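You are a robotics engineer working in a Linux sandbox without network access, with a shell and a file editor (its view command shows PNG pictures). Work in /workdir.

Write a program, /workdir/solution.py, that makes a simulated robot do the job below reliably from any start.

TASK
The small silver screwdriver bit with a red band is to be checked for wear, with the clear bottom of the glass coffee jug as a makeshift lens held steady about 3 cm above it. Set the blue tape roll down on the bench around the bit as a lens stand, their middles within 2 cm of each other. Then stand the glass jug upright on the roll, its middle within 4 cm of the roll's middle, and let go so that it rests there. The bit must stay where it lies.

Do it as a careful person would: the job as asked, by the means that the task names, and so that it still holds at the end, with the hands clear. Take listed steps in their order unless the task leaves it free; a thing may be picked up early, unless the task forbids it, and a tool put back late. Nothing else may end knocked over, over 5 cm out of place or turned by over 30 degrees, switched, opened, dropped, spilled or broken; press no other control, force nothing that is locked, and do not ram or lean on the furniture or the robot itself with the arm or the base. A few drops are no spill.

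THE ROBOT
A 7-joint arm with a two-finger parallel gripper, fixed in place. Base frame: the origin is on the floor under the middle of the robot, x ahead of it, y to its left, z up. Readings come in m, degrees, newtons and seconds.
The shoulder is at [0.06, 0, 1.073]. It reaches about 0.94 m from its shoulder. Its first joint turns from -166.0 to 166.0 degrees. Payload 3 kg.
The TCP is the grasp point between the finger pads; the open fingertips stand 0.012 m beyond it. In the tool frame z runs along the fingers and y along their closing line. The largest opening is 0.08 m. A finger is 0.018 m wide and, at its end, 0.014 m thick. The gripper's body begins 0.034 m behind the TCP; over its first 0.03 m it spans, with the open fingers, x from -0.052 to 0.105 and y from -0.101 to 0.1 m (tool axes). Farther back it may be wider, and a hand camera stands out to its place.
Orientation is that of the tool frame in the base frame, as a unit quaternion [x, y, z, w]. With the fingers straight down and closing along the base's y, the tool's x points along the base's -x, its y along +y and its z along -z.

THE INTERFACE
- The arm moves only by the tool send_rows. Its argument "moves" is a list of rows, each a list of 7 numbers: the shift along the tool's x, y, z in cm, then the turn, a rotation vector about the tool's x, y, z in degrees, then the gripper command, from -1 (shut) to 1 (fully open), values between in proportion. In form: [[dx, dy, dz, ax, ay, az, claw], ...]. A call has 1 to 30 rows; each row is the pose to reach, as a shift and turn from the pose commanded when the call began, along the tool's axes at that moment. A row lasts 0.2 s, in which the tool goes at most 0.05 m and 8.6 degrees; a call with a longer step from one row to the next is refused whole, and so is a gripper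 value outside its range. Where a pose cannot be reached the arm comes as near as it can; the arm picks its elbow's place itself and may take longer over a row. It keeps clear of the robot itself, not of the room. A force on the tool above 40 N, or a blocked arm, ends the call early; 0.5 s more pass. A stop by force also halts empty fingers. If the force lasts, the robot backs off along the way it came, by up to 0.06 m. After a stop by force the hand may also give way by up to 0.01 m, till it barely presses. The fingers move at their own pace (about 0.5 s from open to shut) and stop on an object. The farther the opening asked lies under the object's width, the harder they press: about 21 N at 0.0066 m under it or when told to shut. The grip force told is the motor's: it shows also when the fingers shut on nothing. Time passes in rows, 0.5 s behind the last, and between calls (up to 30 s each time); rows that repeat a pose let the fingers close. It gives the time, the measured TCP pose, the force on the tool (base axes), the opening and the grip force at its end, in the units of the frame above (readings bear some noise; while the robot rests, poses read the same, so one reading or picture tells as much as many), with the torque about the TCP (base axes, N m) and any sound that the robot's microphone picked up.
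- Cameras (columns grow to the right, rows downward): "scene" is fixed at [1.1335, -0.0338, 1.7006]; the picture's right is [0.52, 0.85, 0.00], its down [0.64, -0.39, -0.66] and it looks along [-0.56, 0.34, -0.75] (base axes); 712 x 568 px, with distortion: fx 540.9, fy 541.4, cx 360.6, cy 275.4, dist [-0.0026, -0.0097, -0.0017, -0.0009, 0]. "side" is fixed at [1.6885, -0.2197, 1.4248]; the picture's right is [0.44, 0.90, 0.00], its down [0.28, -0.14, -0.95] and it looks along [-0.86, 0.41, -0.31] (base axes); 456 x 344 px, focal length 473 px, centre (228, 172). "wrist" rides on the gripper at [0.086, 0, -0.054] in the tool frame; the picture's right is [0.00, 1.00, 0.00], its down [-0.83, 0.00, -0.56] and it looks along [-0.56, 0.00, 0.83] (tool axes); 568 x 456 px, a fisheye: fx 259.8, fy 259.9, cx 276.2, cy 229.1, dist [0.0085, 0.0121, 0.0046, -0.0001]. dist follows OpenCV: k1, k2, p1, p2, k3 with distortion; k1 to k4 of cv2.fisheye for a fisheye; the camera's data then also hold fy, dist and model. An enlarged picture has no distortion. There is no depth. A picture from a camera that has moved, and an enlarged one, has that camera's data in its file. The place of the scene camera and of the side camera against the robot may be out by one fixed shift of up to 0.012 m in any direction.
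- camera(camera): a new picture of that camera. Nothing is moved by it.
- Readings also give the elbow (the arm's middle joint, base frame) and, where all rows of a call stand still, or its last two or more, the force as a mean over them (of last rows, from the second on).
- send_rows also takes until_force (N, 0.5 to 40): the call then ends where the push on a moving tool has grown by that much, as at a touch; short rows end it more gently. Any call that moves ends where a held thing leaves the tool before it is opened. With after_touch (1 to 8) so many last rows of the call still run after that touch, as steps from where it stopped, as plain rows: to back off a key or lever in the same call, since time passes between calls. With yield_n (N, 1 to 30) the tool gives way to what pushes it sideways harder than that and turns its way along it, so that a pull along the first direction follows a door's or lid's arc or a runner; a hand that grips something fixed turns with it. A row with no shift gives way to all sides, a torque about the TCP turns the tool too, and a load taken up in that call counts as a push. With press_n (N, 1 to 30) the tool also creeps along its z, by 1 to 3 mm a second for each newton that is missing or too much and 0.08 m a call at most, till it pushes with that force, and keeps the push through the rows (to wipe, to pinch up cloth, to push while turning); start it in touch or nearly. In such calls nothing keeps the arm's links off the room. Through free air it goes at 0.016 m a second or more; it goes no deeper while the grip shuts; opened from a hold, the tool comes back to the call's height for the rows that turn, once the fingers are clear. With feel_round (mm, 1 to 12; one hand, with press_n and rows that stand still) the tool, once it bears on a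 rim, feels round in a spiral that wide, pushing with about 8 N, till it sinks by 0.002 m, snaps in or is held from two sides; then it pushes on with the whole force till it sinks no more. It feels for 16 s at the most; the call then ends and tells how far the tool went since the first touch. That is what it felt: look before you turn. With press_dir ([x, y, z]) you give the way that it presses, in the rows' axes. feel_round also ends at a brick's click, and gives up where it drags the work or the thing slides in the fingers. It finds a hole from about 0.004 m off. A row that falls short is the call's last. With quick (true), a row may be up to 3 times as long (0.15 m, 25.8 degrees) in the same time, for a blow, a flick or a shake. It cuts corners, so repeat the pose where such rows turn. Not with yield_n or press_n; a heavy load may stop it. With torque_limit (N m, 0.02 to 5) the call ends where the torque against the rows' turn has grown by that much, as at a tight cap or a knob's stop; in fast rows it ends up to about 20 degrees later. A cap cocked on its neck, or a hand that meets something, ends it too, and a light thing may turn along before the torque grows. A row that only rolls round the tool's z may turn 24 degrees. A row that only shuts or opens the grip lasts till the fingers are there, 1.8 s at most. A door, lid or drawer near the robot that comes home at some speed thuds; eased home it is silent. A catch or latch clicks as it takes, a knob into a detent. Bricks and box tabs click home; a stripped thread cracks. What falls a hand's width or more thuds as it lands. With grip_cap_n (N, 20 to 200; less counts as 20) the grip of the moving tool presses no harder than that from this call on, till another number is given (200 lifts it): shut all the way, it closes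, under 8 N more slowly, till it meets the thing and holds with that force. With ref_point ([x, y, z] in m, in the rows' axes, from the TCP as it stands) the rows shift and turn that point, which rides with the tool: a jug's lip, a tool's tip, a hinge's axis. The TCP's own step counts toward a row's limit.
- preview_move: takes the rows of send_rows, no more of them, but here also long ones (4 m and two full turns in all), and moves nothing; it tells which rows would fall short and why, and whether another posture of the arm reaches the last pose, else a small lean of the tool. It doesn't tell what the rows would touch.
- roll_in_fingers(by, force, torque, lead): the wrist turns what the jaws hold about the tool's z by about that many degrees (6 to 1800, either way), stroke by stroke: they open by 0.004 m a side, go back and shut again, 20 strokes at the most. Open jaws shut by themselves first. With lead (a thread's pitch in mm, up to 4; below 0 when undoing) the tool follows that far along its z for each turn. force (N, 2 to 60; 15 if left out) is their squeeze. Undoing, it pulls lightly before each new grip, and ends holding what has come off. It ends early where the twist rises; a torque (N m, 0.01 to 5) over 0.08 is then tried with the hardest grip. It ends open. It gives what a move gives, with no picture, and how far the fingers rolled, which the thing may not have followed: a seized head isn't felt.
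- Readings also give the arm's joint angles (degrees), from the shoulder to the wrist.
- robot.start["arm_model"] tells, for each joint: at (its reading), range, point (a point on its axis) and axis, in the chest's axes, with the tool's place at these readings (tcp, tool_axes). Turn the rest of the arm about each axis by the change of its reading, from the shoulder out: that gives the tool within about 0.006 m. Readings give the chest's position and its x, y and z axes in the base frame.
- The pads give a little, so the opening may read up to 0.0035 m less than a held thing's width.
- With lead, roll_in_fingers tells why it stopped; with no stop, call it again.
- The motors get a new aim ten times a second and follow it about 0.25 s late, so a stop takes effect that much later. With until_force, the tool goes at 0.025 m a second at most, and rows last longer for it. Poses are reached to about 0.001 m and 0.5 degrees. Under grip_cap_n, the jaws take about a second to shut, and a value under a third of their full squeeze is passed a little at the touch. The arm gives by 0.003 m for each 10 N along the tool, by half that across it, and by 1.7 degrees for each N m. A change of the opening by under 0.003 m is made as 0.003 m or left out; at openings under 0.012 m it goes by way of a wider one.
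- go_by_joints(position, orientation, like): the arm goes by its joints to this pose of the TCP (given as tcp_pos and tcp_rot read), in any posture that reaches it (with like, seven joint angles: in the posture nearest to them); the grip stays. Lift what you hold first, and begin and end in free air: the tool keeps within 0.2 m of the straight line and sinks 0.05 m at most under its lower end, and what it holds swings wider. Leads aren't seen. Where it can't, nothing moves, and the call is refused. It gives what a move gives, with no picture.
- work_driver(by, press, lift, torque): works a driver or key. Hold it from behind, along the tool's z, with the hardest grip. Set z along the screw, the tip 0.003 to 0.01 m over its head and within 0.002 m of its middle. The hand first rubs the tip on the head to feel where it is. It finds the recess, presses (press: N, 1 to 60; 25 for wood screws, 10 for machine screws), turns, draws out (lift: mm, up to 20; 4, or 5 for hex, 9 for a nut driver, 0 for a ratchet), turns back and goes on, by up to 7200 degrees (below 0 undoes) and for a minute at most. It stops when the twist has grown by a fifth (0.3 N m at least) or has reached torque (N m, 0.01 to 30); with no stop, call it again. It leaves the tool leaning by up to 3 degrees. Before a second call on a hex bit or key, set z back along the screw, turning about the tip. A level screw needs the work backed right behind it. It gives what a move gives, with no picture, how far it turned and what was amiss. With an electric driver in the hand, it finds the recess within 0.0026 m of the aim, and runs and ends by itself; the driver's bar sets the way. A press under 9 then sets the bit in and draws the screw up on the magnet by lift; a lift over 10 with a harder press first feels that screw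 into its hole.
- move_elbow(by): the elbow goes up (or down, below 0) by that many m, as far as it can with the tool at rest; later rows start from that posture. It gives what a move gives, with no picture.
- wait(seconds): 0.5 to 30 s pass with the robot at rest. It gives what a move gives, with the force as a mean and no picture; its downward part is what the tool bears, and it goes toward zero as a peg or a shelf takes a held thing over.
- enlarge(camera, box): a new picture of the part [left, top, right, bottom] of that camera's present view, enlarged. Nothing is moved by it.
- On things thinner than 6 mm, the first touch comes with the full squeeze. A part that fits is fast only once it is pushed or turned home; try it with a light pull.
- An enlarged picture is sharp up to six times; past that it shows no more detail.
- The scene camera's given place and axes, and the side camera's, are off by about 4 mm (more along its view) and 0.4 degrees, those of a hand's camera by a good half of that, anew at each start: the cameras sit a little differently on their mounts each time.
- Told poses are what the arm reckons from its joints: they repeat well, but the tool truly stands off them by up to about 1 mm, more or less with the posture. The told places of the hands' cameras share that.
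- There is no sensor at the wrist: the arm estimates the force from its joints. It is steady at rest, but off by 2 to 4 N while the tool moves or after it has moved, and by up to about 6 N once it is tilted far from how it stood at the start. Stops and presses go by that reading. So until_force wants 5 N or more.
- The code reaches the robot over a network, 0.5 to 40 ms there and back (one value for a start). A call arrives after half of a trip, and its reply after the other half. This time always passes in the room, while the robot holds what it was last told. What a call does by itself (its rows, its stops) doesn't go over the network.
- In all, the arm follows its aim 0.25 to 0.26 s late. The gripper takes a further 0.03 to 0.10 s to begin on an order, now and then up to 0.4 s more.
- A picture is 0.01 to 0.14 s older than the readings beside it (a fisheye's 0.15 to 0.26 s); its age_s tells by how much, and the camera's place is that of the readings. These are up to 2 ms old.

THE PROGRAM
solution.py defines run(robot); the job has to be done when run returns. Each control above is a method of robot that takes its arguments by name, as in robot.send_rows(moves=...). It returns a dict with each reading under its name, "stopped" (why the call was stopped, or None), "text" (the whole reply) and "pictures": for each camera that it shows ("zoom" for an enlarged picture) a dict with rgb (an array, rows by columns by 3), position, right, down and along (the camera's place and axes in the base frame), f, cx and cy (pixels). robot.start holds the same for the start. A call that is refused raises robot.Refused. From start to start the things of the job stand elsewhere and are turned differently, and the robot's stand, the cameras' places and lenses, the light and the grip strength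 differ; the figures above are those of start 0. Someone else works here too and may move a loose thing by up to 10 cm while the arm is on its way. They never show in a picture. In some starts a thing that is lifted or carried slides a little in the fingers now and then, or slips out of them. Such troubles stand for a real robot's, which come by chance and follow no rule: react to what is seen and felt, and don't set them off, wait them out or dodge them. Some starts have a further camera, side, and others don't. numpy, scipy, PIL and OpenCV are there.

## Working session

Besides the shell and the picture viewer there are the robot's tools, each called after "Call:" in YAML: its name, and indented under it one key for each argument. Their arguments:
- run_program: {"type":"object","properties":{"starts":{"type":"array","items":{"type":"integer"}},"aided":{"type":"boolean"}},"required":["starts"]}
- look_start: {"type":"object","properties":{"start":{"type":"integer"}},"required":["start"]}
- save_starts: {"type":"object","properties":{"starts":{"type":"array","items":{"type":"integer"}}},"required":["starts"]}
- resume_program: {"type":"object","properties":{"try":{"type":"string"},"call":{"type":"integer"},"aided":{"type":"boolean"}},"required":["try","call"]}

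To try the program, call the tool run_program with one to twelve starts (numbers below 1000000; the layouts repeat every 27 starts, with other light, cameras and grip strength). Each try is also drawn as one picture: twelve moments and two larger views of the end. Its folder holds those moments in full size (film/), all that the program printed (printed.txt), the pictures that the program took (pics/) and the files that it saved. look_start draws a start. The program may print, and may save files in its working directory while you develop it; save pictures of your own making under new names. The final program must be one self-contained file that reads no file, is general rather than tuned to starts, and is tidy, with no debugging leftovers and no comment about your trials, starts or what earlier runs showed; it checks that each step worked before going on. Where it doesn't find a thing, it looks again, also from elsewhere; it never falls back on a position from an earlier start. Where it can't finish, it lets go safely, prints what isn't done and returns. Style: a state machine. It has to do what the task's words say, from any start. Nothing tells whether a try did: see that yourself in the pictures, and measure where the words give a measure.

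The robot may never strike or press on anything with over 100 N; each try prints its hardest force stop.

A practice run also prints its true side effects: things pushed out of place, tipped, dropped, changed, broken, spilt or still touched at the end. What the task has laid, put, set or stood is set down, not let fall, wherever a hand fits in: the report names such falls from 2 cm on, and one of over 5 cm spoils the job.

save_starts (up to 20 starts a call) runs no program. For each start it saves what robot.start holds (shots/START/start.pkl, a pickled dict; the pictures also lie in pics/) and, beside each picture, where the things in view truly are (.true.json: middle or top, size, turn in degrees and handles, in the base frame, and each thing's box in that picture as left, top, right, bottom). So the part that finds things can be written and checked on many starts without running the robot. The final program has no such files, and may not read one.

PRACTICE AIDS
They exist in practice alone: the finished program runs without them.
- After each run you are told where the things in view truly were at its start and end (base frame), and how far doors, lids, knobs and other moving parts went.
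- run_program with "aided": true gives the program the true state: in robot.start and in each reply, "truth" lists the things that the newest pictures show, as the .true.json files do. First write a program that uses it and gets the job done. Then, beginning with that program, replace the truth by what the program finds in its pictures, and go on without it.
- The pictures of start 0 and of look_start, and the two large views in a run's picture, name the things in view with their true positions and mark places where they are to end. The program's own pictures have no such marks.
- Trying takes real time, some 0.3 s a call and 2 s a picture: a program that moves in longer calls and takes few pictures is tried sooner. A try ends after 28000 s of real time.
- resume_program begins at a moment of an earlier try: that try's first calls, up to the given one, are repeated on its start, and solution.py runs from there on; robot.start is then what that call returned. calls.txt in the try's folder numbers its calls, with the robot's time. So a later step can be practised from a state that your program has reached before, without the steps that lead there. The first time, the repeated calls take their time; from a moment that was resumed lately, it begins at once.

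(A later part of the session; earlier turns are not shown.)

```bash
cd /workdir && cat tmp/build.sh && cat src/a_head.py src/c_arm.py
```

```text
#!/bin/bash
cd /workdir
cat src/a_head.py src/b_vision.py src/c_arm.py src/d_job.py > tmp/vis.py
if [ "$1" = dev ]; then cat tmp/vis.py tmp/dev.py > solution.py; else cp tmp/vis.py solution.py; fi
python3 -c "import solution" && rm -rf __pycache__ && wc -l solution.py
"""Set the tape roll down around the screwdriver bit, then stand the glass jug on the roll.

The roll and the jug's black collar are found by fitting their outlines in the pictures, the
bit by its red band. Both things are pinched by the wall from above, carried low, watched in
the hand and lowered until they touch. Lengths are in metres, angles in radians, places in
the robot's base frame.
"""
from collections import Counter, namedtuple
from itertools import product

import cv2
import numpy as np
from scipy.spatial.transform import Rotation

UP = np.array([0.0, 0.0, 1.0])
BENCH = 0.86  # height of the bench top

# Upright tubes: radii, and the heights of both rims over the foot of the thing.
Tube = namedtuple("Tube", "inner outer low high")
ROLL = Tube(0.0374, 0.0557, 0.0, 0.036)
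COLLAR = Tube(0.0491, 0.0502, 0.109, 0.1238)
JUG_RADIUS = 0.064
HANDLE_LINE = np.array([[0.056, 0.116], [0.086, 0.116], [0.099, 0.103], [0.099, 0.040]])  # (radius, height)
HANDLE_RADIUS = 0.008
HANDLE_REACH = 0.109


def level(angle):
    """Horizontal unit vector(s) at the given angle(s) from the base's x."""
    return np.stack([np.cos(angle), np.sin(angle), np.zeros_like(angle)], -1)


def bearing(vector):
    return np.arctan2(vector[1], vector[0])


def wrap(angle):
    return (angle + np.pi) % (2 * np.pi) - np.pi


def unit(vectors):
    return vectors / (np.linalg.norm(vectors, axis=-1, keepdims=True) + 1e-12)


def apart(a, b):
    """Horizontal distance."""
    return np.linalg.norm((np.asarray(a) - b)[..., :2], axis=-1)


def at_height(point, z):
    return np.array([point[0], point[1], z])



# ---------------------------------------------------------------------------- moving

SHOULDER = np.array([0.06, 0.0, 1.073])
WRIST_BACK, WRIST_ASIDE = 0.207, 0.088  # the wrist's centre, from the TCP
WRIST_REACH = 0.70  # from the shoulder, with the elbow still a little bent
FULL_OPENING = 0.08
MOST_ROWS = 30
TRAVEL = BENCH + 0.21  # the fingers pass over everything within reach at this height
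TOUCH_FORCE = 7


class Trouble(Exception):
    """A step did not work."""


def outward(point):
    """The heading from the shoulder to the point."""
    return bearing(point - SHOULDER)


def tool_axes(heading, tilt):
    """Fingers down, their tips leaning towards the heading by tilt, the camera on the near side."""
    x = -np.cos(tilt) * level(heading) - np.sin(tilt) * UP
    z = np.sin(tilt) * level(heading) - np.cos(tilt) * UP
    return np.column_stack([x, np.cross(z, x), z])


def in_reach(tcp, axes):
    wrist = tcp - WRIST_BACK * axes[:, 2] - SHOULDER
    along = wrist @ axes[:, 2]
    return np.hypot(along, np.linalg.norm(wrist - along * axes[:, 2]) - WRIST_ASIDE) <= WRIST_REACH


def drawn_in(tcp, axes):
    """The place, moved towards the shoulder as far as it takes to reach it."""
    while not in_reach(tcp, axes):
        tcp = tcp - 0.005 * level(outward(tcp))
    return tcp


class Arm:
    """Straight moves of the tool, the jaws and the cameras."""

    def __init__(self, robot):
        self.robot = robot
        self.opening = FULL_OPENING
        self.read(robot.start)

    def read(self, reply):
        self.tcp = np.array(reply["tcp_pos"], float)
        self.axes = Rotation.from_quat(reply["tcp_rot"]).as_matrix()
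        self.width = reply["width"]

    def to_tool(self, point):
        return (point - self.tcp) @ self.axes

    def to_base(self, point):
        return self.tcp + self.axes @ point

    def view(self, camera="wrist", reply=None):
        picture = (reply or self.robot.camera(camera=camera))["pictures"][camera]
        return View(picture, (self.tcp, self.axes, self.width) if camera == "wrist" else None)

    def send(self, motions, **options):
        """Run the rows with the present opening; gives the reason if they were stopped."""
        claw = 2 * self.opening / FULL_OPENING - 1
        reply = self.robot.send_rows(moves=[[*map(float, motion), claw] for motion in motions], **options)
        self.read(reply)
        return reply["stopped"]

    def jaws(self, opening):
        self.opening = opening
        self.send(np.zeros((3, 6)))

    def move(self, tcp, axes=None, step=0.03, climb=1.0):
        """Go to the pose, starting and ending gently.

        step is the mean length of a row; the height changes within the share climb of the way.
        """
        way = tcp - self.tcp
        turn = np.zeros(3) if axes is None else Rotation.from_matrix(self.axes.T @ axes).as_rotvec(degrees=True)
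        count = max(2, int(np.ceil(max(np.linalg.norm(way) / step, np.linalg.norm(turn) / 5))))
        if count > MOST_ROWS:
            self.move(self.tcp + way / 2, self.axes @ Rotation.from_rotvec(turn / 2, degrees=True).as_matrix(), step)
            return self.move(tcp, axes, step)
        shares = (1 - np.cos(np.pi * np.arange(1, count + 1) / count))[:, None] / 2
        shifts = np.minimum(shares / [1, 1, climb], 1) * way
        stopped = self.send(np.hstack([100 * shifts @ self.axes, shares * turn]))
        if np.linalg.norm(self.tcp - tcp) > 0.008:
            raise Trouble(f"the arm did not arrive ({stopped})")

    def lower(self, z, step):
        """Go straight down to the height, or until something is touched; tells whether it was."""
        shift = self.to_tool(at_height(self.tcp, z))
        count = int(np.clip(np.ceil(np.linalg.norm(shift) / step), 1, MOST_ROWS))
        shares = np.arange(1, count + 1) / count
        return self.send(shares[:, None] * np.r_[100 * shift, 0, 0, 0], until_force=TOUCH_FORCE) is not None

    def rise(self, height):
        """Go straight up, and a little towards the shoulder where the reach calls for it."""
        self.move(drawn_in(self.tcp + UP * height, self.axes))

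    def travel(self, tcp, axes):
        """Go to the pose by way of the travelling height."""
        if self.tcp[2] < TRAVEL - 0.005:
            self.rise(TRAVEL - self.tcp[2])
        if tcp[2] < TRAVEL:
            self.move(drawn_in(at_height(tcp, TRAVEL), axes), axes)
        self.move(tcp, axes)

    def look_down_on(self, spot, veer=0.0, z=TRAVEL):
        """The hand camera's view from above the spot; veer turns the hand to see it from aside."""
        axes = tool_axes(outward(spot) + veer, np.radians(10))
        self.opening = FULL_OPENING
        self.travel(drawn_in(at_height(spot, z), axes), axes)
        return self.view()
```

```bash
cd /workdir && cat src/d_job.py
```

```text
# ---------------------------------------------------------------------------- handling

# How a thing is seen and handled. wall: radius of the pinched wall; grip, hover: the TCP's
# height over the foot; widths: what the jaws read on that wall; most_tilt: of the tool, in
# degrees; berth: how far from its goal it stays while low; crossing: its height from there on.
Kind = namedtuple("Kind", "name cue tube radius wall grip hover opening widths most_tilt berth crossing")
TAPE_ROLL = Kind("tape roll", "blue", ROLL, radius=ROLL.outer, wall=0.0465, grip=0.021, hover=0.065,
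                 opening=0.048, widths=(0.014, 0.028), most_tilt=20, berth=0.095, crossing=BENCH + 0.046)
GLASS_JUG = Kind("glass jug", "dark", COLLAR, radius=JUG_RADIUS, wall=0.0485, grip=0.119, hover=0.17,
                 opening=0.042, widths=(0.0015, 0.014), most_tilt=36, berth=0.15, crossing=BENCH + 0.06)

STAND_TOP = BENCH + ROLL.high
CARRYING = BENCH + 0.018  # height of a carried thing on its way
RAISED = STAND_TOP + 0.01  # and at the berth
PLATE_GAP = 0.008  # kept between a carried thing and the clamp's plate
MOST_SHIFT = 0.012  # of the roll from the bit, to keep that gap
MOST_SAG, MOST_LEAN = 0.005, np.radians(6)  # in the fingers, before the thing is gripped anew
CONTACT = 0.004  # a foot this close to a surface counts as on it

# One thing to be taken elsewhere: the tool's axes, and the way from the thing's middle to the fingers.
Errand = namedtuple("Errand", "kind thing goal axes side")


def plan_errand(kind, thing, goal, heading, spread, side_cost):
    """The most upright pinch on the thing's wall that the arm reaches at both ends of the way."""
    options = []
    for veer, sign, tilt in product(range(-spread, spread + 1, 5), (1, -1), range(0, kind.most_tilt + 1, 2)):
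        axes = tool_axes(heading + np.radians(veer), np.radians(tilt))
        side = sign * axes[:, 1]
        cost = tilt + 0.15 * abs(veer) + side_cost(side)
        places = [foot + side * kind.wall + UP * z for foot in (thing.foot, goal) for z in (kind.grip, kind.hover)]
        if np.isfinite(cost) and all(in_reach(place, axes) for place in places):
            options.append((cost, Errand(kind, thing, goal, axes, side)))
    if not options:
        raise Trouble(f"the {kind.name} is out of reach")
    return min(options, key=lambda option: option[0])[1]


def fit_loosely(view, kind, foot, axis, drops):
    """The best fit of a thing that may lean, or be lower than expected by one of the drops."""
    cue = getattr(view, kind.cue)
    fits = [fit_tube(view, cue, kind.tube, foot - UP * drop, axis, loose=True) for drop in drops]
    return max(fits, key=lambda seen: seen.fit * (seen.shown > 0.3))


class Load:
    """A thing in the fingers. Its sliding is measured against the picture taken on gripping it."""

    def __init__(self, arm, kind, seen, base):
        self.arm, self.kind = arm, kind
        self.first = self.latest = self.in_tool_frame(seen)
        self.rest = at_height(seen.foot, base)  # the last place passed where it can be put down
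        self.seat = arm.to_tool(self.rest)

    def in_tool_frame(self, seen):
        return seen._replace(foot=self.arm.to_tool(seen.foot), axis=seen.axis @ self.arm.axes)

    @property
    def foot(self):
        return self.arm.to_base(self.seat + self.latest.foot - self.first.foot)

    @property
    def lean(self):
        return np.arccos(np.clip(self.latest.axis @ self.first.axis, -1, 1))

    @property
    def lowest(self):
        return self.foot[2] - self.kind.radius * np.sin(self.lean)

    @property
    def held(self):
        return self.kind.widths[0] < self.arm.width < self.kind.widths[1]

    @property
    def firm(self):
        sag = self.first.foot @ self.first.axis - self.latest.foot @ self.latest.axis
        return sag < MOST_SAG and self.lean < MOST_LEAN

    def rests_at(self, z):
        return self.lowest < z + CONTACT and self.foot[2] > z - CONTACT

    def watch(self):
        """Measure how it sits in the fingers now; gives the view."""
        if not self.held:
            raise Trouble(f"the {self.kind.name} slipped out of the fingers")
        view = self.arm.view()
        foot, axis = self.arm.to_base(self.first.foot), self.arm.axes @ self.first.axis
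        seen = fit_loosely(view, self.kind, foot, axis, np.arange(0, 0.031, 0.005))
        if seen.fit < 0.7 * self.first.fit:
            raise Trouble(f"the {self.kind.name} is no longer seen in its place in the fingers")
        self.latest = self.in_tool_frame(seen)
        return view

    def bring(self, spot, z, step=0.015, climb=1.0):
        """Bring its foot over the spot, with its lowest point at the height z."""
        self.arm.move(self.arm.tcp + at_height(spot - self.foot, z - self.lowest), step=step, climb=climb)

    def lower_onto(self, z):
        """Lower it until it bears on something at the height z; tells whether it does."""
        for _ in range(3):
            touched = self.arm.lower(self.arm.tcp[2] - (self.foot[2] - z) - 0.007, step=0.003)
            if touched and self.rests_at(z):
                return True
            self.watch()
            if self.rests_at(z):
                return True
        return False


# ---------------------------------------------------------------------------- the job

NEAR = 0.13  # how far around its last place a thing is sought first
ALL_AROUND = 1.0
MOST_TRIES = {"troubles": 16, "grips": 20, "searches": 3}


def rough_places(find, views):
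    """Where the views show the thing within the robot's reach, the clearest first."""
    found = [find(view, SHOULDER, ALL_AROUND) for view in views]
    found = [seen for seen in found if seen is not None and apart(seen.foot, SHOULDER) < ALL_AROUND]
    return (seen.foot for seen in sorted(found, key=lambda seen: -seen.fit * seen.shown))


class Job:
    """The state machine: each state does one step and returns the next state."""

    def __init__(self, robot):
        self.robot = robot
        self.arm = Arm(robot)
        self.fixed_cameras = [name for name in ("scene", "side") if name in robot.start["pictures"]]
        self.bit = self.roll = self.jug = None  # where each was last seen
        self.bit_at_first = self.edge = self.jug_side = None
        self.errand = self.load = None
        self.roll_placed = self.jug_placed = False
        self.count = Counter()

    def run(self):
        state = self.survey
        while state is not None:
            if any(self.count[what] >= most for what, most in MOST_TRIES.items()) and self.load is None:
                state = self.give_up
            try:
                state = state()
            except (Trouble, self.robot.Refused) as trouble:
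                print(f"{state.__name__}: {trouble}")
                self.count["troubles"] += 1
                state = self.recover if self.count["troubles"] < MOST_TRIES["troubles"] else self.give_up

    # ---- states

    def survey(self):
        """Take the rough places of the three things from the first pictures."""
        views = [self.arm.view(camera, self.robot.start) for camera in self.robot.start["pictures"]]
        self.bit, self.roll, self.jug = (next(rough_places(find, views), None)
                                         for find in (find_bit, find_roll, find_jug))
        return self.inspect_bit

    def inspect_bit(self):
        """Look at the bit, at the room around it and at whether the roll surrounds it."""
        bit, view = self.locate(find_bit, self.bit, "bit")
        self.bit = bit.foot
        if self.bit_at_first is None:
            self.bit_at_first = bit.foot
        roll = find_roll(view, self.bit, NEAR)
        if roll is not None:
            self.roll = roll.foot
        self.roll_placed = roll is not None and apart(roll.foot, self.bit) < 0.016
        self.edge = self.edge or find_plate_edge(view, self.bit, self.roll)
        for veer in np.radians([30, -30]):
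            self.edge = self.edge or find_plate_edge(self.arm.look_down_on(self.bit, veer), self.bit, self.roll)
        return self.aim_at_jug if self.roll_placed else self.aim_at_roll

    def aim_at_roll(self):
        """Plan to pinch the roll on the side away from the jug, the hand parallel to the plate's edge."""
        roll, _ = self.locate(find_roll, self.roll, TAPE_ROLL.name)
        self.roll = roll.foot
        goal = self.clear_of_plate(self.bit, ROLL.outer, MOST_SHIFT)
        heading = outward(goal) if self.edge is None else bearing(self.edge.normal)
        to_jug = unit(goal - roll.foot if self.jug is None else self.jug - goal)
        self.errand = plan_errand(TAPE_ROLL, roll, goal, heading, 30, lambda side: 15 * np.sign(side @ to_jug))
        return self.grip

    def aim_at_jug(self):
        """Find the jug on the bench and plan its way onto the roll."""
        jug, _ = self.locate(find_jug, self.jug, GLASS_JUG.name)
        self.plan_jug(jug, at_height(self.roll, STAND_TOP))
        return self.grip

    def grip(self):
        """Come down astride the wall, making sure that the thing is still there, and pinch it."""
        kind, thing, _, axes, side = self.errand
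        arm = self.arm
        self.count["grips"] += 1
        arm.opening = kind.opening
        arm.travel(thing.foot + side * kind.wall + UP * kind.hover, axes)
        foot = self.confirm_place(thing.foot, 0.015)
        arm.move(foot + side * kind.wall + UP * kind.hover, axes)
        depth = foot[2] + kind.grip
        if arm.lower(depth, step=0.005) and arm.lower(depth, step=0.005):
            arm.rise(0.002)
        if arm.tcp[2] > depth + 0.007:
            raise Trouble(f"the fingers met something at the {kind.name}")
        self.confirm_place(foot, 0.01)
        arm.jaws(0.0)
        seen = fit_loosely(arm.view(), kind, foot, UP, (-0.006, 0.0, 0.006))
        load = Load(arm, kind, seen, foot[2])
        if not load.held or seen.fit < 0.5 or apart(load.foot, foot) > 0.02:
            raise Trouble(f"the fingers have not got the wall of the {kind.name}")
        self.load = load
        return self.carry

    def carry(self):
        """Carry the load low and clear of the plate up to the goal's berth."""
        load, (kind, _, goal, _, _) = self.load, self.errand
        if load.rest[2] > BENCH or apart(load.rest, goal) < kind.berth + 0.02:
            return self.cross
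        load.bring(load.rest, CARRYING, step=0.008)
        self.confirm_grip()
        corner = self.clear_of_plate(load.rest, kind.radius)
        if apart(corner, load.rest) > 0.02:
            load.bring(corner, CARRYING)
        halt = self.halt_on_way(corner)
        load.bring(halt, CARRYING)
        load.rest = halt
        self.confirm_grip()
        return self.cross

    def cross(self):
        """Raise the load and, if it sits firmly and its goal is still there, take it over the goal."""
        load = self.load
        load.bring(load.rest, RAISED, step=0.008)
        self.confirm_goal(self.confirm_grip())
        load.bring(self.errand.goal, load.kind.crossing, step=0.02, climb=0.2)
        return self.set_down

    def set_down(self):
        """Centre the load over the goal, lower it until it rests there and let go."""
        load, goal = self.load, self.errand.goal
        self.confirm_goal(load.watch())
        if apart(load.foot, goal) > (0.03 if load.rests_at(goal[2]) else 0.003):
            load.bring(goal, max(load.lowest, goal[2] + 0.008))
        if not load.lower_onto(goal[2]):
            raise Trouble(f"the {load.kind.name} does not come to rest at its goal")
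        self.let_go()
        return self.inspection()

    def inspect_stack(self):
        """With the hand well above it, see whether the jug stands upright and centred on the roll."""
        views = (self.arm.look_down_on(self.roll, veer, z=TRAVEL + 0.06) for veer in np.radians([0, 30, -30]))
        sights = ((find_jug(view, self.roll, 0.06, base=STAND_TOP), view) for view in views)
        jug, view = next((sight for sight in sights if sight[0] is not None), (None, None))
        if jug is None:
            return self.inspect_bit
        roll, bit = find_roll(view, self.roll, 0.04), find_bit(view, self.bit, 0.03)
        self.roll = self.roll if roll is None else roll.foot
        self.bit = self.bit if bit is None else bit.foot
        middle = jug.foot + level(jug.handle) * (HANDLE_REACH - JUG_RADIUS) / 2
        self.roll_placed = apart(self.roll, self.bit) < 0.02
        self.jug_placed = apart(jug.foot, self.roll) < 0.018 and apart(middle, self.roll) < 0.034
        if self.roll_placed and self.jug_placed:
            return self.finish
        self.plan_jug(jug, at_height(self.roll, STAND_TOP) if self.roll_placed else self.jug_berth())
        return self.grip

    def recover(self):
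        """Free the hand, then look at how things stand."""
        self.free_hand()
        return self.inspection()

    def finish(self):
        if apart(self.bit, self.bit_at_first) > 0.01:
            print("The jug stands on the roll around the bit, but the bit has not stayed where it lay.")
        else:
            print("Done: the roll surrounds the bit, and the jug stands on the roll.")

    def give_up(self):
        try:
            self.free_hand()
        except (Trouble, self.robot.Refused) as trouble:
            print(f"give_up: {trouble}")
        if not self.roll_placed:
            print("Not done: the tape roll is not around the bit.")
        if not self.jug_placed:
            print("Not done: the jug does not stand on the roll.")

    # ---- looking

    def inspection(self):
        """The state that looks at the result so far."""
        stacked = self.jug is not None and self.roll is not None and apart(self.jug, self.roll) < 0.09
        return self.inspect_stack if stacked else self.inspect_bit

    def places_to_try(self, find, last):
        """Where the thing last was, then what the cameras suggest while the hand swings along the bench."""
        if last is not None:
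            yield last
        heading = outward(self.arm.tcp)
        for swing in np.radians([0, -30, 30, -60, 60]):
            views = [self.arm.look_down_on(SHOULDER + 0.5 * level(heading + swing), z=TRAVEL + 0.12)]
            yield from rough_places(find, views + [self.arm.view(camera) for camera in self.fixed_cameras])

    def locate(self, find, last, name):
        """The thing as the hand camera sees it from close above, and that view."""
        tried = []
        for spot in self.places_to_try(find, last):
            if any(apart(spot, other) < 0.03 for other in tried):
                continue
            tried.append(spot)
            for veer in np.radians([0, 30, -30]):
                view = self.arm.look_down_on(spot, veer)
                seen = find(view, spot, NEAR)
                if seen is not None:
                    return seen, view
        self.count["searches"] += 1
        raise Trouble(f"the {name} is nowhere to be seen")

    def confirm_place(self, foot, tolerance):
        """The exact place of the thing to be gripped, which has to be at foot still."""
        kind, view = self.errand.kind, self.arm.view()
        seen = fit_standing(view, getattr(view, kind.cue), kind.tube, foot, 0.012)
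        if seen.fit < 0.55 or apart(seen.foot, foot) > tolerance:
            raise Trouble(f"the {kind.name} is not where it was")
        return seen.foot

    def confirm_grip(self):
        view = self.load.watch()
        if not self.load.firm:
            raise Trouble(f"the {self.load.kind.name} has slid in the fingers")
        return view

    def confirm_goal(self, view):
        """What the load is meant for may be hidden by it, but must not show clearly elsewhere."""
        find, place = (find_bit, self.bit) if self.load.kind is TAPE_ROLL else (find_roll, self.roll)
        seen = find(view, place, NEAR)
        if seen is not None and seen.fit > 0.85 and apart(seen.foot, place) > 0.025:
            raise Trouble(f"the goal of the {self.load.kind.name} has moved")

    # ---- planning

    def clear_of_plate(self, spot, radius, most=np.inf):
        if self.edge is None:
            return spot
        overlap = spot @ self.edge.normal + radius + PLATE_GAP - self.edge.offset
        return spot - self.edge.normal * np.clip(overlap, 0, most)

    def halt_on_way(self, start):
        """The last place on the straight way at which the load could be put down clear of its goal."""
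        kind, thing, goal, _, _ = self.errand
        tip = np.zeros(3) if thing.handle is None else level(thing.handle) * HANDLE_REACH
        halt = start
        for spot in np.linspace(start, self.clear_of_plate(at_height(goal, BENCH), kind.radius), 60):
            if apart(spot, goal) < kind.berth or apart(spot + tip, goal) < ROLL.outer + 0.025:
                break
            halt = spot
        return halt

    def jug_berth(self):
        """A place beside the roll, on the side that the jug came from."""
        return self.clear_of_plate(self.bit + 0.2 * self.jug_side, JUG_RADIUS)

    def plan_jug(self, jug, goal):
        """Plan to pinch the jug's rim between its handle and its spout, if possible on the leading side."""
        self.jug = at_height(jug.foot, BENCH)
        if apart(jug.foot, self.bit) > 0.1:
            self.jug_side = unit(self.jug - self.bit)
        ahead = level(bearing(goal - jug.foot))

        def side_cost(side):
            from_handle = np.degrees(abs(wrap(bearing(side) - jug.handle)))
            return 0.1 * abs(from_handle - 70) - 3 * side @ ahead if 45 <= from_handle <= 130 else np.inf

        self.errand = plan_errand(GLASS_JUG, jug, goal, outward(jug.foot), 60, side_cost)

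    # ---- letting go

    def free_hand(self):
        """Put a load down where that is safe, open the fingers and take them out of the way."""
        load = self.load
        if load is not None and load.held:
            near_goal = apart(load.foot, self.errand.goal) < load.kind.berth - 0.03
            if near_goal and apart(load.foot, load.rest) > 0.03:
                load.bring(load.foot, max(load.lowest, RAISED))
                load.bring(load.rest, load.lowest)
            height = self.arm.to_base(load.seat)[2] - load.rest[2]
            self.arm.lower(self.arm.tcp[2] - height - CONTACT, step=0.003)
        if self.errand is not None and self.arm.tcp[2] < TRAVEL - 0.005:
            self.let_go()

    def let_go(self):
        kind = self.errand.kind
        if self.load is not None and kind is TAPE_ROLL:
            self.roll = at_height(self.load.foot, BENCH)
        elif self.load is not None:
            self.jug = at_height(self.load.foot, BENCH)
        self.arm.jaws(kind.opening)
        self.load = None
        self.arm.rise(kind.hover - kind.grip)


def run(robot):
    Job(robot).run()
```

```bash
cd /workdir && cat src/b_vision.py; cat tmp/dev.py
```

```text
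# ---------------------------------------------------------------------------- seeing

class View:
    """A picture with its camera model and the colour cues drawn from it."""

    def __init__(self, picture, hand=None):
        self.eye = np.array(picture["position"], float)
        self.axes = np.array([picture["right"], picture["down"], picture["along"]], float)
        self.focal = np.array([picture["f"], picture.get("fy", picture["f"])], float)
        self.centre = np.array([picture["cx"], picture["cy"]], float)
        self.fisheye = picture.get("model") == "fisheye"
        self.dist = np.r_[np.array(picture.get("dist", []), float), np.zeros(5)]
        self.rgb = cv2.GaussianBlur(picture["rgb"].astype(np.float32), (0, 0), 0.7)
        red, green, blue = cv2.split(np.log(self.rgb + 8))
        self.blue = blue - red
        self.red = red - np.maximum(green, blue)
        self.dark = -np.maximum(np.maximum(red, green), blue)
        self.open = np.ones(self.dark.shape, np.float32)
        if self.fisheye:
            self._mask_lens_rim()
        if hand is not None:
            self._mask_hand(*hand)

    def _mask_lens_rim(self):
        rows, columns = np.indices(self.dark.shape)
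        angle = np.hypot(columns - self.centre[0], rows - self.centre[1]) / self.focal[0]
        self.open[angle > 1.06] = 0

    def _mask_hand(self, tcp, axes, width):
        def hide(corners):
            pixels = self.project(tcp + np.array(corners) @ axes.T)
            cv2.fillConvexPoly(self.open, cv2.convexHull(pixels.astype(np.int32)), 0)

        for side in (-1, 1):
            for sections in (((0.014, -0.002, 0.018), (-0.011, -0.002, 0.018)),
                             ((-0.007, 0.002, 0.018), (-0.026, 0.012, 0.034), (-0.04, 0.012, 0.036))):
                hide([(x, side * (width / 2 + y), z) for z, *span in sections
                      for y in span for x in (-0.012, 0.012)])
        for y in np.arange(-0.12, 0.12, 0.02):
            hide([(x, y + dy, z) for x, z in ((0.0, -0.028), (0.03, -0.036), (0.03, -0.07)) for dy in (0, 0.02)])

    def project(self, points):
        q = (np.asarray(points) - self.eye) @ self.axes.T
        k = self.dist
        if self.fisheye:
            r = np.hypot(q[..., 0], q[..., 1]) + 1e-12
            t = np.minimum(np.arctan2(r, q[..., 2]), 1.7)
            bent = t * (1 + t**2 * (k[0] + t**2 * (k[1] + t**2 * (k[2] + t**2 * k[3]))))
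            flat = q[..., :2] * (bent / r)[..., None]
        else:
            x, y = np.moveaxis(q[..., :2] / np.maximum(q[..., 2:], 1e-3), -1, 0)
            x, y = np.clip(x, -1.5, 1.5), np.clip(y, -1.5, 1.5)
            r2 = x * x + y * y
            gain = 1 + r2 * (k[0] + r2 * (k[1] + r2 * k[4]))
            flat = np.stack([x * gain + 2 * k[2] * x * y + k[3] * (r2 + 2 * x * x),
                             y * gain + 2 * k[3] * x * y + k[2] * (r2 + 2 * y * y)], -1)
        return flat * self.focal + self.centre - 0.5

    @staticmethod
    def sample(image, pixels):
        """Image values at a two-dimensional array of pixels; zero outside the picture."""
        return cv2.remap(image, pixels.astype(np.float32), None, cv2.INTER_LINEAR)

    def pixel_size(self, point):
        return np.linalg.norm(point - self.eye) / self.focal[0]


class TopView:
    """A square of a horizontal plane, as a view shows it."""

    def __init__(self, view, middle, half, z, cell):
        ticks = np.arange(-half, half + cell / 2, cell)
        x, y = np.meshgrid(middle[0] + ticks, middle[1] + ticks)
        self.cell = cell
        self.points = np.stack([x, y, np.full_like(x, z)], -1)
        self.pixels = view.project(self.points)
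        self.open = view.sample(view.open, self.pixels) > 0.99

    def of(self, image):
        return View.sample(image, self.pixels)

    def disc(self, radius):
        size = 2 * max(1, round(radius / self.cell)) + 1
        return cv2.getStructuringElement(cv2.MORPH_ELLIPSE, (size, size))

    def ring(self, inner, outer):
        n = int(outer / self.cell) + 1
        radius = np.hypot(*np.mgrid[-n:n + 1, -n:n + 1]) * self.cell
        return (radius >= inner) & (radius <= outer)

    def ring_mean(self, values, inner, outer):
        """Mean of the visible values on a ring around each cell, and the visible share of that ring."""
        kernel = self.ring(inner, outer).astype(np.float32)
        kernel /= kernel.sum()
        shown = self.open.astype(np.float32)
        share = cv2.filter2D(shown, -1, kernel, borderType=cv2.BORDER_CONSTANT)
        total = cv2.filter2D(values * shown, -1, kernel, borderType=cv2.BORDER_CONSTANT)
        return total / np.maximum(share, 0.05), share

    def peaks(self, score, count, spacing):
        score = score.copy()
        for _ in range(count):
            best = np.unravel_index(np.argmax(score), score.shape)
            if score[best] <= 0:
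                return
            yield self.points[best]
            score[apart(self.points, self.points[best]) < spacing] = 0


# foot: middle of the underside; axis: its upward direction; fit: share of the outline that
# the picture bears out; shown: share of the outline that is in view.
Seen = namedtuple("Seen", "foot axis fit shown handle", defaults=(None,))
Edge = namedtuple("Edge", "normal offset")  # the clamp's plate lies where point @ normal > offset


def upright_turn(axis):
    """The shortest rotation that takes the vertical to the axis."""
    pivot = np.cross(UP, axis)
    return Rotation.from_rotvec(unit(pivot) * np.arctan2(np.linalg.norm(pivot), axis[2])).as_matrix()


def tilt_of(axis):
    return np.arccos(np.clip(axis[2], -1, 1))


def misses_tube(tube, eye, points):
    """Whether the sight lines through the points pass the tube by (all in the tube's frame)."""
    rays = points - eye
    drop = np.where(np.abs(rays[:, 2]) < 1e-6, 1e-6, rays[:, 2])
    ends = [eye[:2] + rays[:, :2] * np.maximum((z - eye[2]) / drop, 0)[:, None] for z in (tube.low, tube.high)]
    span = ends[1] - ends[0]
    along = np.clip(-(ends[0] * span).sum(1) / ((span * span).sum(1) + 1e-12), 0, 1)
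    nearest = np.linalg.norm(ends[0] + along[:, None] * span, axis=1)
    farthest = np.linalg.norm(ends, axis=2).max(0)
    return (nearest > tube.outer) | (farthest < tube.inner)


def outline(view, tube, foot, axis):
    """Points of the tube's rims that lie on its outline, and their outward normals in the picture."""
    turn = upright_turn(axis)
    eye = (view.eye - foot) @ turn
    spokes = level(np.linspace(0, 2 * np.pi, 72, endpoint=False))
    rims = [(r, z) for r in (tube.inner, tube.outer) for z in (tube.low, tube.high)]
    points = np.concatenate([spokes * r + UP * z for r, z in rims])
    tangents = np.tile(np.cross(UP, spokes), (len(rims), 1))
    across = unit(np.cross(tangents, points - eye)) * 2e-4
    ahead, behind = misses_tube(tube, eye, points + across), misses_tube(tube, eye, points - across)
    keep = ahead != behind
    across = np.where(ahead[:, None], across, -across)[keep] @ turn.T
    points, tangents = foot + points[keep] @ turn.T, tangents[keep] @ turn.T
    pixels = view.project(points)
    normals = unit(view.project(points + tangents * 1e-4) - pixels)[:, ::-1] * [1, -1]
    outward = np.sign(((view.project(points + across) - pixels) * normals).sum(1))
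    return points, normals * outward[:, None]


def find_edges(view, cue, pixels, normals, reach):
    """Along each normal: the offset and depth of the cue's clearest fall, and whether it is in view."""
    steps = np.arange(-round(reach) - 1, round(reach) + 1.1, 0.5)
    lines = pixels[:, None] + steps[:, None] * normals[:, None]
    profile = view.sample(cue, lines)
    shown = view.sample(view.open, lines) > 0.99
    shown = shown[:, :-4] & shown[:, 4:]
    fall = (profile[:, :-4] - profile[:, 4:]) * shown
    offsets = steps[2:-2]
    best = np.argmax(fall * np.exp(-0.5 * (offsets / (reach + 1)) ** 2), 1)
    return offsets[best], fall[np.arange(len(best)), best], shown[:, len(offsets) // 2]


def fit_tube(view, cue, tube, foot, axis=UP, slack=0.012, loose=False):
    """Shift the tube until its outline lies on the cue's edges; a loose one may also rise and lean."""
    freedoms = [0, 1, 2, 3, 4] if loose else [0, 1]
    stiffness = np.diag([1 / 0.02, 1 / 0.02, 1 / 0.02, 1 / 0.1, 1 / 0.1])[np.ix_(freedoms, freedoms)]
    height = (tube.low + tube.high) / 2
    middle = foot + axis * height
    widest = slack / view.pixel_size(middle)
    for reach in np.geomspace(max(widest, 3), 2.5, 7):
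        points, normals = outline(view, tube, middle - axis * height, axis)
        if len(points) < 10:
            return Seen(foot, axis, 0.0, 0.0)
        pixels = view.project(points)
        offsets, falls, _ = find_edges(view, cue, pixels, normals, reach)
        motions = [*np.eye(3), *(np.cross(pivot, points - middle) for pivot in np.eye(3)[:2])]
        slopes = np.stack([((view.project(points + 1e-5 * motions[i]) - pixels) * normals).sum(1) / 1e-5
                           for i in freedoms], 1)
        step = np.zeros(5)
        for spread in np.geomspace(reach, max(1.0, reach / 5), 5):
            weights = np.clip(falls / 0.3 - 0.2, 0, 1) / (1 + ((offsets - slopes @ step[freedoms]) / spread) ** 2) ** 2
            weighted = slopes.T * weights / spread**2
            step[freedoms] = np.linalg.solve(weighted @ slopes + stiffness**2, weighted @ offsets)
        middle = middle + step[:3]
        axis = Rotation.from_rotvec([*step[3:], 0]).apply(axis)
    foot = middle - axis * height
    points, normals = outline(view, tube, foot, axis)
    if len(points) < 10:
        return Seen(foot, axis, 0.0, 0.0)
    allowed = max(1.5, 0.0012 / view.pixel_size(middle))
    offsets, falls, shown = find_edges(view, cue, view.project(points), normals, 2 * allowed + 1)
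    met = shown & (np.abs(offsets) <= allowed) & (falls > 0.12)
    return Seen(foot, axis, met.sum() / max(shown.sum(), 1), shown.mean())


def fit_standing(view, cue, tube, foot, slack):
    """Fit a tube that stands at foot's height; seen from close by, it needs some play in height and lean."""
    seen = fit_tube(view, cue, tube, foot, slack=slack)
    if view.pixel_size(foot + UP * tube.high) > 0.0013:
        return seen
    seen = fit_tube(view, cue, tube, seen.foot, slack=0.008, loose=True)
    middle = seen.foot + seen.axis * (tube.low + tube.high) / 2
    stands = abs(seen.foot[2] - foot[2]) < 0.014 and tilt_of(seen.axis) < np.radians(8)
    return seen._replace(foot=at_height(middle, foot[2]), fit=seen.fit * stands)


def best_of(found, least):
    found = [thing for thing in found if thing.fit >= least]
    return max(found, key=lambda thing: thing.fit, default=None)


def find_roll(view, middle, half):
    """The roll lying on the bench within half of middle, or None."""
    top = TopView(view, middle, half + 0.08, BENCH + ROLL.high, 0.003)
    blue = top.of(np.clip(view.blue, 0, 1.5))
    face, share = top.ring_mean(blue, ROLL.inner + 0.002, ROLL.outer - 0.002)
    around, _ = top.ring_mean(blue, ROLL.outer + 0.003, ROLL.outer + 0.02)
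    hole, _ = top.ring_mean(blue, 0, ROLL.inner - 0.003)
    score = (face - 0.7 * around - 0.3 * hole) * (share > 0.5) * (face > 0.4)
    fits = [fit_standing(view, view.blue, ROLL, at_height(peak, BENCH), 0.012) for peak in top.peaks(score, 5, 0.03)]
    return best_of([fit for fit in fits if fit.shown > 0.5], 0.65)


def find_handle(view, foot):
    """Direction of the jug's handle, and how clearly it stands out dark there."""
    line = np.concatenate([np.linspace(a, b, n, endpoint=False)
                           for a, b, n in zip(HANDLE_LINE, HANDLE_LINE[1:], (6, 3, 8))])
    angles = np.radians(np.arange(0, 360, 2.0))
    points = foot + level(angles)[:, None] * line[:, :1] + UP * line[:, 1:]
    across = unit(np.cross(np.gradient(points, axis=1), points - view.eye)) * (HANDLE_RADIUS + 0.004)
    pixels = [view.project(points + k * across) for k in (-1, -0.35, 0.35, 1)]
    left, inner_left, inner_right, right = (view.sample(view.dark, p) for p in pixels)
    shown = np.all([view.sample(view.open, p) > 0.99 for p in pixels], 0)
    core = (inner_left + inner_right) / 2
    contrast = np.clip(core - left, -0.3, 0.6) + np.clip(core - right, -0.3, 0.6)
    score = (contrast * shown).sum(1) / np.maximum(shown.sum(1), 8) / 1.2
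    return angles[np.argmax(score)], score.max()


def find_jug(view, middle, half, base=BENCH):
    """The jug standing at the height base within half of middle, or None."""
    top = TopView(view, middle, half + 0.08, base + (COLLAR.low + COLLAR.high) / 2, 0.002)
    dark = np.where(top.open, top.of(view.dark), 0).astype(np.float32)
    ridge = np.clip(cv2.morphologyEx(dark, cv2.MORPH_TOPHAT, top.disc(0.02)), 0, 0.8)
    band, share = top.ring_mean(ridge, COLLAR.inner - 0.001, COLLAR.outer + 0.001)
    inside, _ = top.ring_mean(ridge, 0.02, 0.034)
    outside, _ = top.ring_mean(ridge, 0.062, 0.072)
    score = (band - (inside + outside) / 2) * (share > 0.5)
    found = []
    for peak in top.peaks(score, 6, 0.02):
        jug = fit_standing(view, view.dark, COLLAR, at_height(peak, base), 0.006)
        handle, clearness = find_handle(view, jug.foot)
        if jug.shown > 0.45:
            found.append(jug._replace(fit=0.7 * jug.fit + 0.3 * clearness, handle=handle))
    return best_of(found, 0.68)


def shaft_contrast(view, band):
    """How clearly a thin straight shaft runs through the point."""
    spokes = level(np.radians(np.arange(0, 180, 4.0)))[:, None, None]
    along = np.r_[-16:-5, 6:17][:, None, None] * 0.001
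    across = np.array([-8, -2, -1, 0, 1, 2, 8])[:, None] * 0.001
    points = band + spokes * along + np.cross(UP, spokes) * across
    dark = view.sample(view.dark, view.project(points).reshape(len(spokes), -1, 2)).reshape(points.shape[:3])
    left, right = dark[..., 1:-1] - dark[..., :1], dark[..., 1:-1] - dark[..., -1:]
    stands_out = np.maximum(np.minimum(left, right), np.minimum(-left, -right))
    return np.clip(stands_out, 0, 0.4).mean((1, 2)).max()


def find_bit(view, middle, half):
    """The bit lying on the bench within half of middle, or None: a lone red spot on a grey shaft."""
    top = TopView(view, middle, half + 0.02, BENCH + 0.004, 0.001 if half < 0.3 else 0.0015)
    red = top.of(np.maximum(view.red, 0)) * top.open
    spot, share = top.ring_mean(red, 0, 0.0025)
    ground = cv2.dilate(red, top.ring(0.013, 0.016).astype(np.uint8))
    blue_ground, _ = top.ring_mean(top.of(view.blue) > 0.4, 0.007, 0.016)
    on_bench = (share > 0.9) & (ground < 0.3) & (blue_ground < 0.35)
    found = []
    for peak in top.peaks((spot - ground - 0.05) * on_bench, 4, 0.02):
        distance = apart(top.points, peak)
        near, around = distance < 0.007, ground[distance < 0.001].min()
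        redness = red[near].max() - around
        weights = np.clip(red[near] - around - redness / 2, 0, None) + 1e-9
        band = weights @ top.points[near] / weights.sum()
        fit = min(redness / 0.4, 1) * min(0.5 + shaft_contrast(view, band) / 0.15, 1)
        found.append(Seen(at_height(band, BENCH), UP, fit, 1.0))
    return best_of(found, 0.55)


def find_plate_edge(view, middle, roll):
    """The straight front edge of the clamp's broad blue plate near middle, or None."""
    top = TopView(view, middle, 0.25, BENCH, 0.002)
    blue = top.of(view.blue)
    grey = top.open & (apart(top.points, middle) < 0.05)
    if not grey.any():
        return None
    blue -= np.quantile(blue[grey], 0.3)
    shown = top.open.copy()
    if roll is not None:
        wider = Tube(0.0, ROLL.outer + 0.008, 0.0, ROLL.high + 0.004)
        shown &= misses_tube(wider, view.eye - roll, top.points.reshape(-1, 3) - roll).reshape(shown.shape)
    plate = cv2.morphologyEx((shown & (blue > 0.4)).astype(np.uint8), cv2.MORPH_OPEN, top.disc(0.02))
    bare = cv2.dilate((shown & (blue <= 0.4)).astype(np.uint8), top.disc(top.cell))
    border = top.points[(plate & bare) > 0]
    if len(border) < 60:
        return None
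    normals = level(bearing(middle) + np.radians(np.arange(-55, 55.1, 0.5)))
    bins = np.arange(0.02, 0.22, 0.002)
    votes = np.array([np.histogram((border - middle) @ normal, bins)[0] for normal in normals])
    votes = votes[:, :-1] + votes[:, 1:]
    row, column = np.unravel_index(np.argmax(votes), votes.shape)
    if votes[row, column] < 60:
        return None
    depth = (border - middle) @ normals[row]
    depth = np.median(depth[np.abs(depth - bins[column + 1]) < 0.004])
    return Edge(normals[row], middle @ normals[row] + depth - top.cell / 2)



# ======================= dev hooks =======================
import pickle as _pk, sys as _sys, traceback as _tb
_LOG=[]; _T={}
def _truth(r):
    for x in r.get('truth') or []:
        if x['name']=="painter's tape roll": _T['roll']=np.array(x['centre'])-[0,0,.018]; _T['rt']=x['tilt']
        if x['name']=='coffee jug':
            y=np.radians(x['yaw']); _T['jug']=np.array(x['centre'])-.0225*level(y)-[0,0,.066]; _T['jt']=x['tilt']; _T['yaw']=y
        if x['name']=='driver bit': _T['bit']=np.array(x['centre'])
def _mm(v): return '['+' '.join('%.0f'%(1000*a) for a in v)+']'
def _ts():
    z=np.array([0,0,BENCH])
    return ' '.join(k+_mm(_T[k]-z)+(' t%d'%_T[k[0]+'t'] if _T.get(k[0]+'t') else '') for k in('roll','jug','bit') if k in _T)
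class _Proxy:
    def __init__(s,r): s._r=r; s.start=r.start; s.Refused=r.Refused; s.n=0; _truth(r.start); _LOG.append(('start',r.start))
    def __getattr__(s,name):
        def f(**k):
            r=getattr(s._r,name)(**k); _truth(r); s.n+=1
            tag='/'.join(fr.name for fr in _tb.extract_stack()[:-1] if fr.name not in('run','send','f','g','w','<module>','view','<listcomp>') and fr.filename==_tb.extract_stack()[-1].filename)
            _LOG.append((tag,r))
            if 'tcp_pos' in r:
                extra=[l for l in r['text'].split('\n') if 'sound' in l or 'hear' in l or 'thud' in l]
                print('  #%d %5.1f %-32s tcp%s w%.1f F%s %s | %s %s'%(s.n,r['clock'],tag[-32:],_mm(np.array(r['tcp_pos'])-[0,0,BENCH]),r['width']*1000,np.round(r['wrist_force']).astype(int),(r['stopped'] or '')[:60],_ts(),extra or ''))
            else: print('  #%d pic %s %s'%(s.n,k,tag))
            return r
        return f
def _err(seen,key):
    if seen is None: return 'None'
    return 'err%s fit %.2f sh %.2f tilt %.1f'%(_mm(seen.foot-_T[key]) if key in _T else _mm(seen.foot),seen.fit,seen.shown,np.degrees(tilt_of(seen.axis)))+(' herr %.0f'%np.degrees(wrap(seen.handle-_T.get('yaw',0))) if seen.handle is not None else '')
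def _hook(name,show):
    o=globals()[name]
    def g(*a,**k):
        r=o(*a,**k); t=show(r,*a,**k)
        if t: print('     ',name,t)
        return r
    globals()[name]=g
for _k in('roll','jug','bit'): _hook('find_'+_k,lambda r,*a,_k=_k,**k:_err(r,_k))
_hook('find_plate_edge',lambda r,v,m,*a:'None' if r is None else '%.1f deg gap %.1f'%(np.degrees(bearing(r.normal)),1000*(r.offset-m@r.normal)))
_hook('fit_loosely',lambda r,v,kind,*a:_err(r,'roll' if kind is TAPE_ROLL else 'jug'))
_hook('fit_standing',lambda r,v,c,tube,*a,**k:_err(r,'roll' if tube is ROLL else 'jug') if _sys._getframe(2).f_code.co_name in('confirm_place',) else None)
_hook('plan_errand',lambda r,*a:'tilt %.0f heading %.0f side %.0f handle %s'%(np.degrees(tilt_of(-r.axes[:,2])),np.degrees(wrap(bearing(-r.axes[:,0])-outward(r.thing.foot))),np.degrees(bearing(r.side)),None if r.thing.handle is None else round(np.degrees(r.thing.handle))))
_ow=Load.watch
def w(s):
    v=_ow(s); print('      slide',_mm(s.arm.axes@(s.latest.foot-s.first.foot)),'sag %.1f'%(1000*(s.first.foot@s.first.axis-s.latest.foot@s.latest.axis)),'lean %.1f'%np.degrees(s.lean),'foot err',_mm(s.foot-_T.get('roll' if s.kind is TAPE_ROLL else 'jug',0))); return v
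Load.watch=w
def run(robot):
    import io; _out=_sys.stdout; _buf=_sys.stdout=io.StringIO()
    p=_Proxy(robot)
    try: Job(p).run()
    finally:
        _pk.dump(_LOG,open('log.pkl','wb'))
        _sys.stdout=_out; open('full.txt','w').write(_buf.getvalue()); print(''.join(l for l in _buf.getvalue().splitlines(True) if not l.startswith(' ')),end='')
        if 'bit' in _T: print('END',_ts(),'roll-bit %.1f jug-roll %.1f'%(1000*apart(_T['roll'],_T['bit']),1000*apart(_T['jug'],_T['roll'])))
```

```bash
cd /workdir && ls runs | tail -15 && for d in runs/007_*; do echo "== $d"; grep -v '^ ' $d/full.txt; done
```

```text
006_start7
006_start8
006_start9
007_start13
007_start14
007_start16
007_start17
007_start18
007_start19
007_start20
007_start21
007_start22
007_start23
007_start24
007_start25
== runs/007_start13
Done: the roll surrounds the bit, and the jug stands on the roll.
== runs/007_start14
grip: the tape roll is not where it was
Done: the roll surrounds the bit, and the jug stands on the roll.
== runs/007_start16
carry: the tape roll has slid in the fingers
Done: the roll surrounds the bit, and the jug stands on the roll.
== runs/007_start17
Done: the roll surrounds the bit, and the jug stands on the roll.
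== runs/007_start18
Done: the roll surrounds the bit, and the jug stands on the roll.
== runs/007_start19
Done: the roll surrounds the bit, and the jug stands on the roll.
== runs/007_start20
Done: the roll surrounds the bit, and the jug stands on the roll.
== runs/007_start21
grip: the glass jug is not where it was
Done: the roll surrounds the bit, and the jug stands on the roll.
== runs/007_start22
grip: the tape roll is not where it was
Done: the roll surrounds the bit, and the jug stands on the roll.
== runs/007_start23
Done: the roll surrounds the bit, and the jug stands on the roll.
== runs/007_start24
grip: the glass jug is not where it was
Done: the roll surrounds the bit, and the jug stands on the roll.
== runs/007_start25
grip: the tape roll is not where it was
Done: the roll surrounds the bit, and the jug stands on the roll.
```

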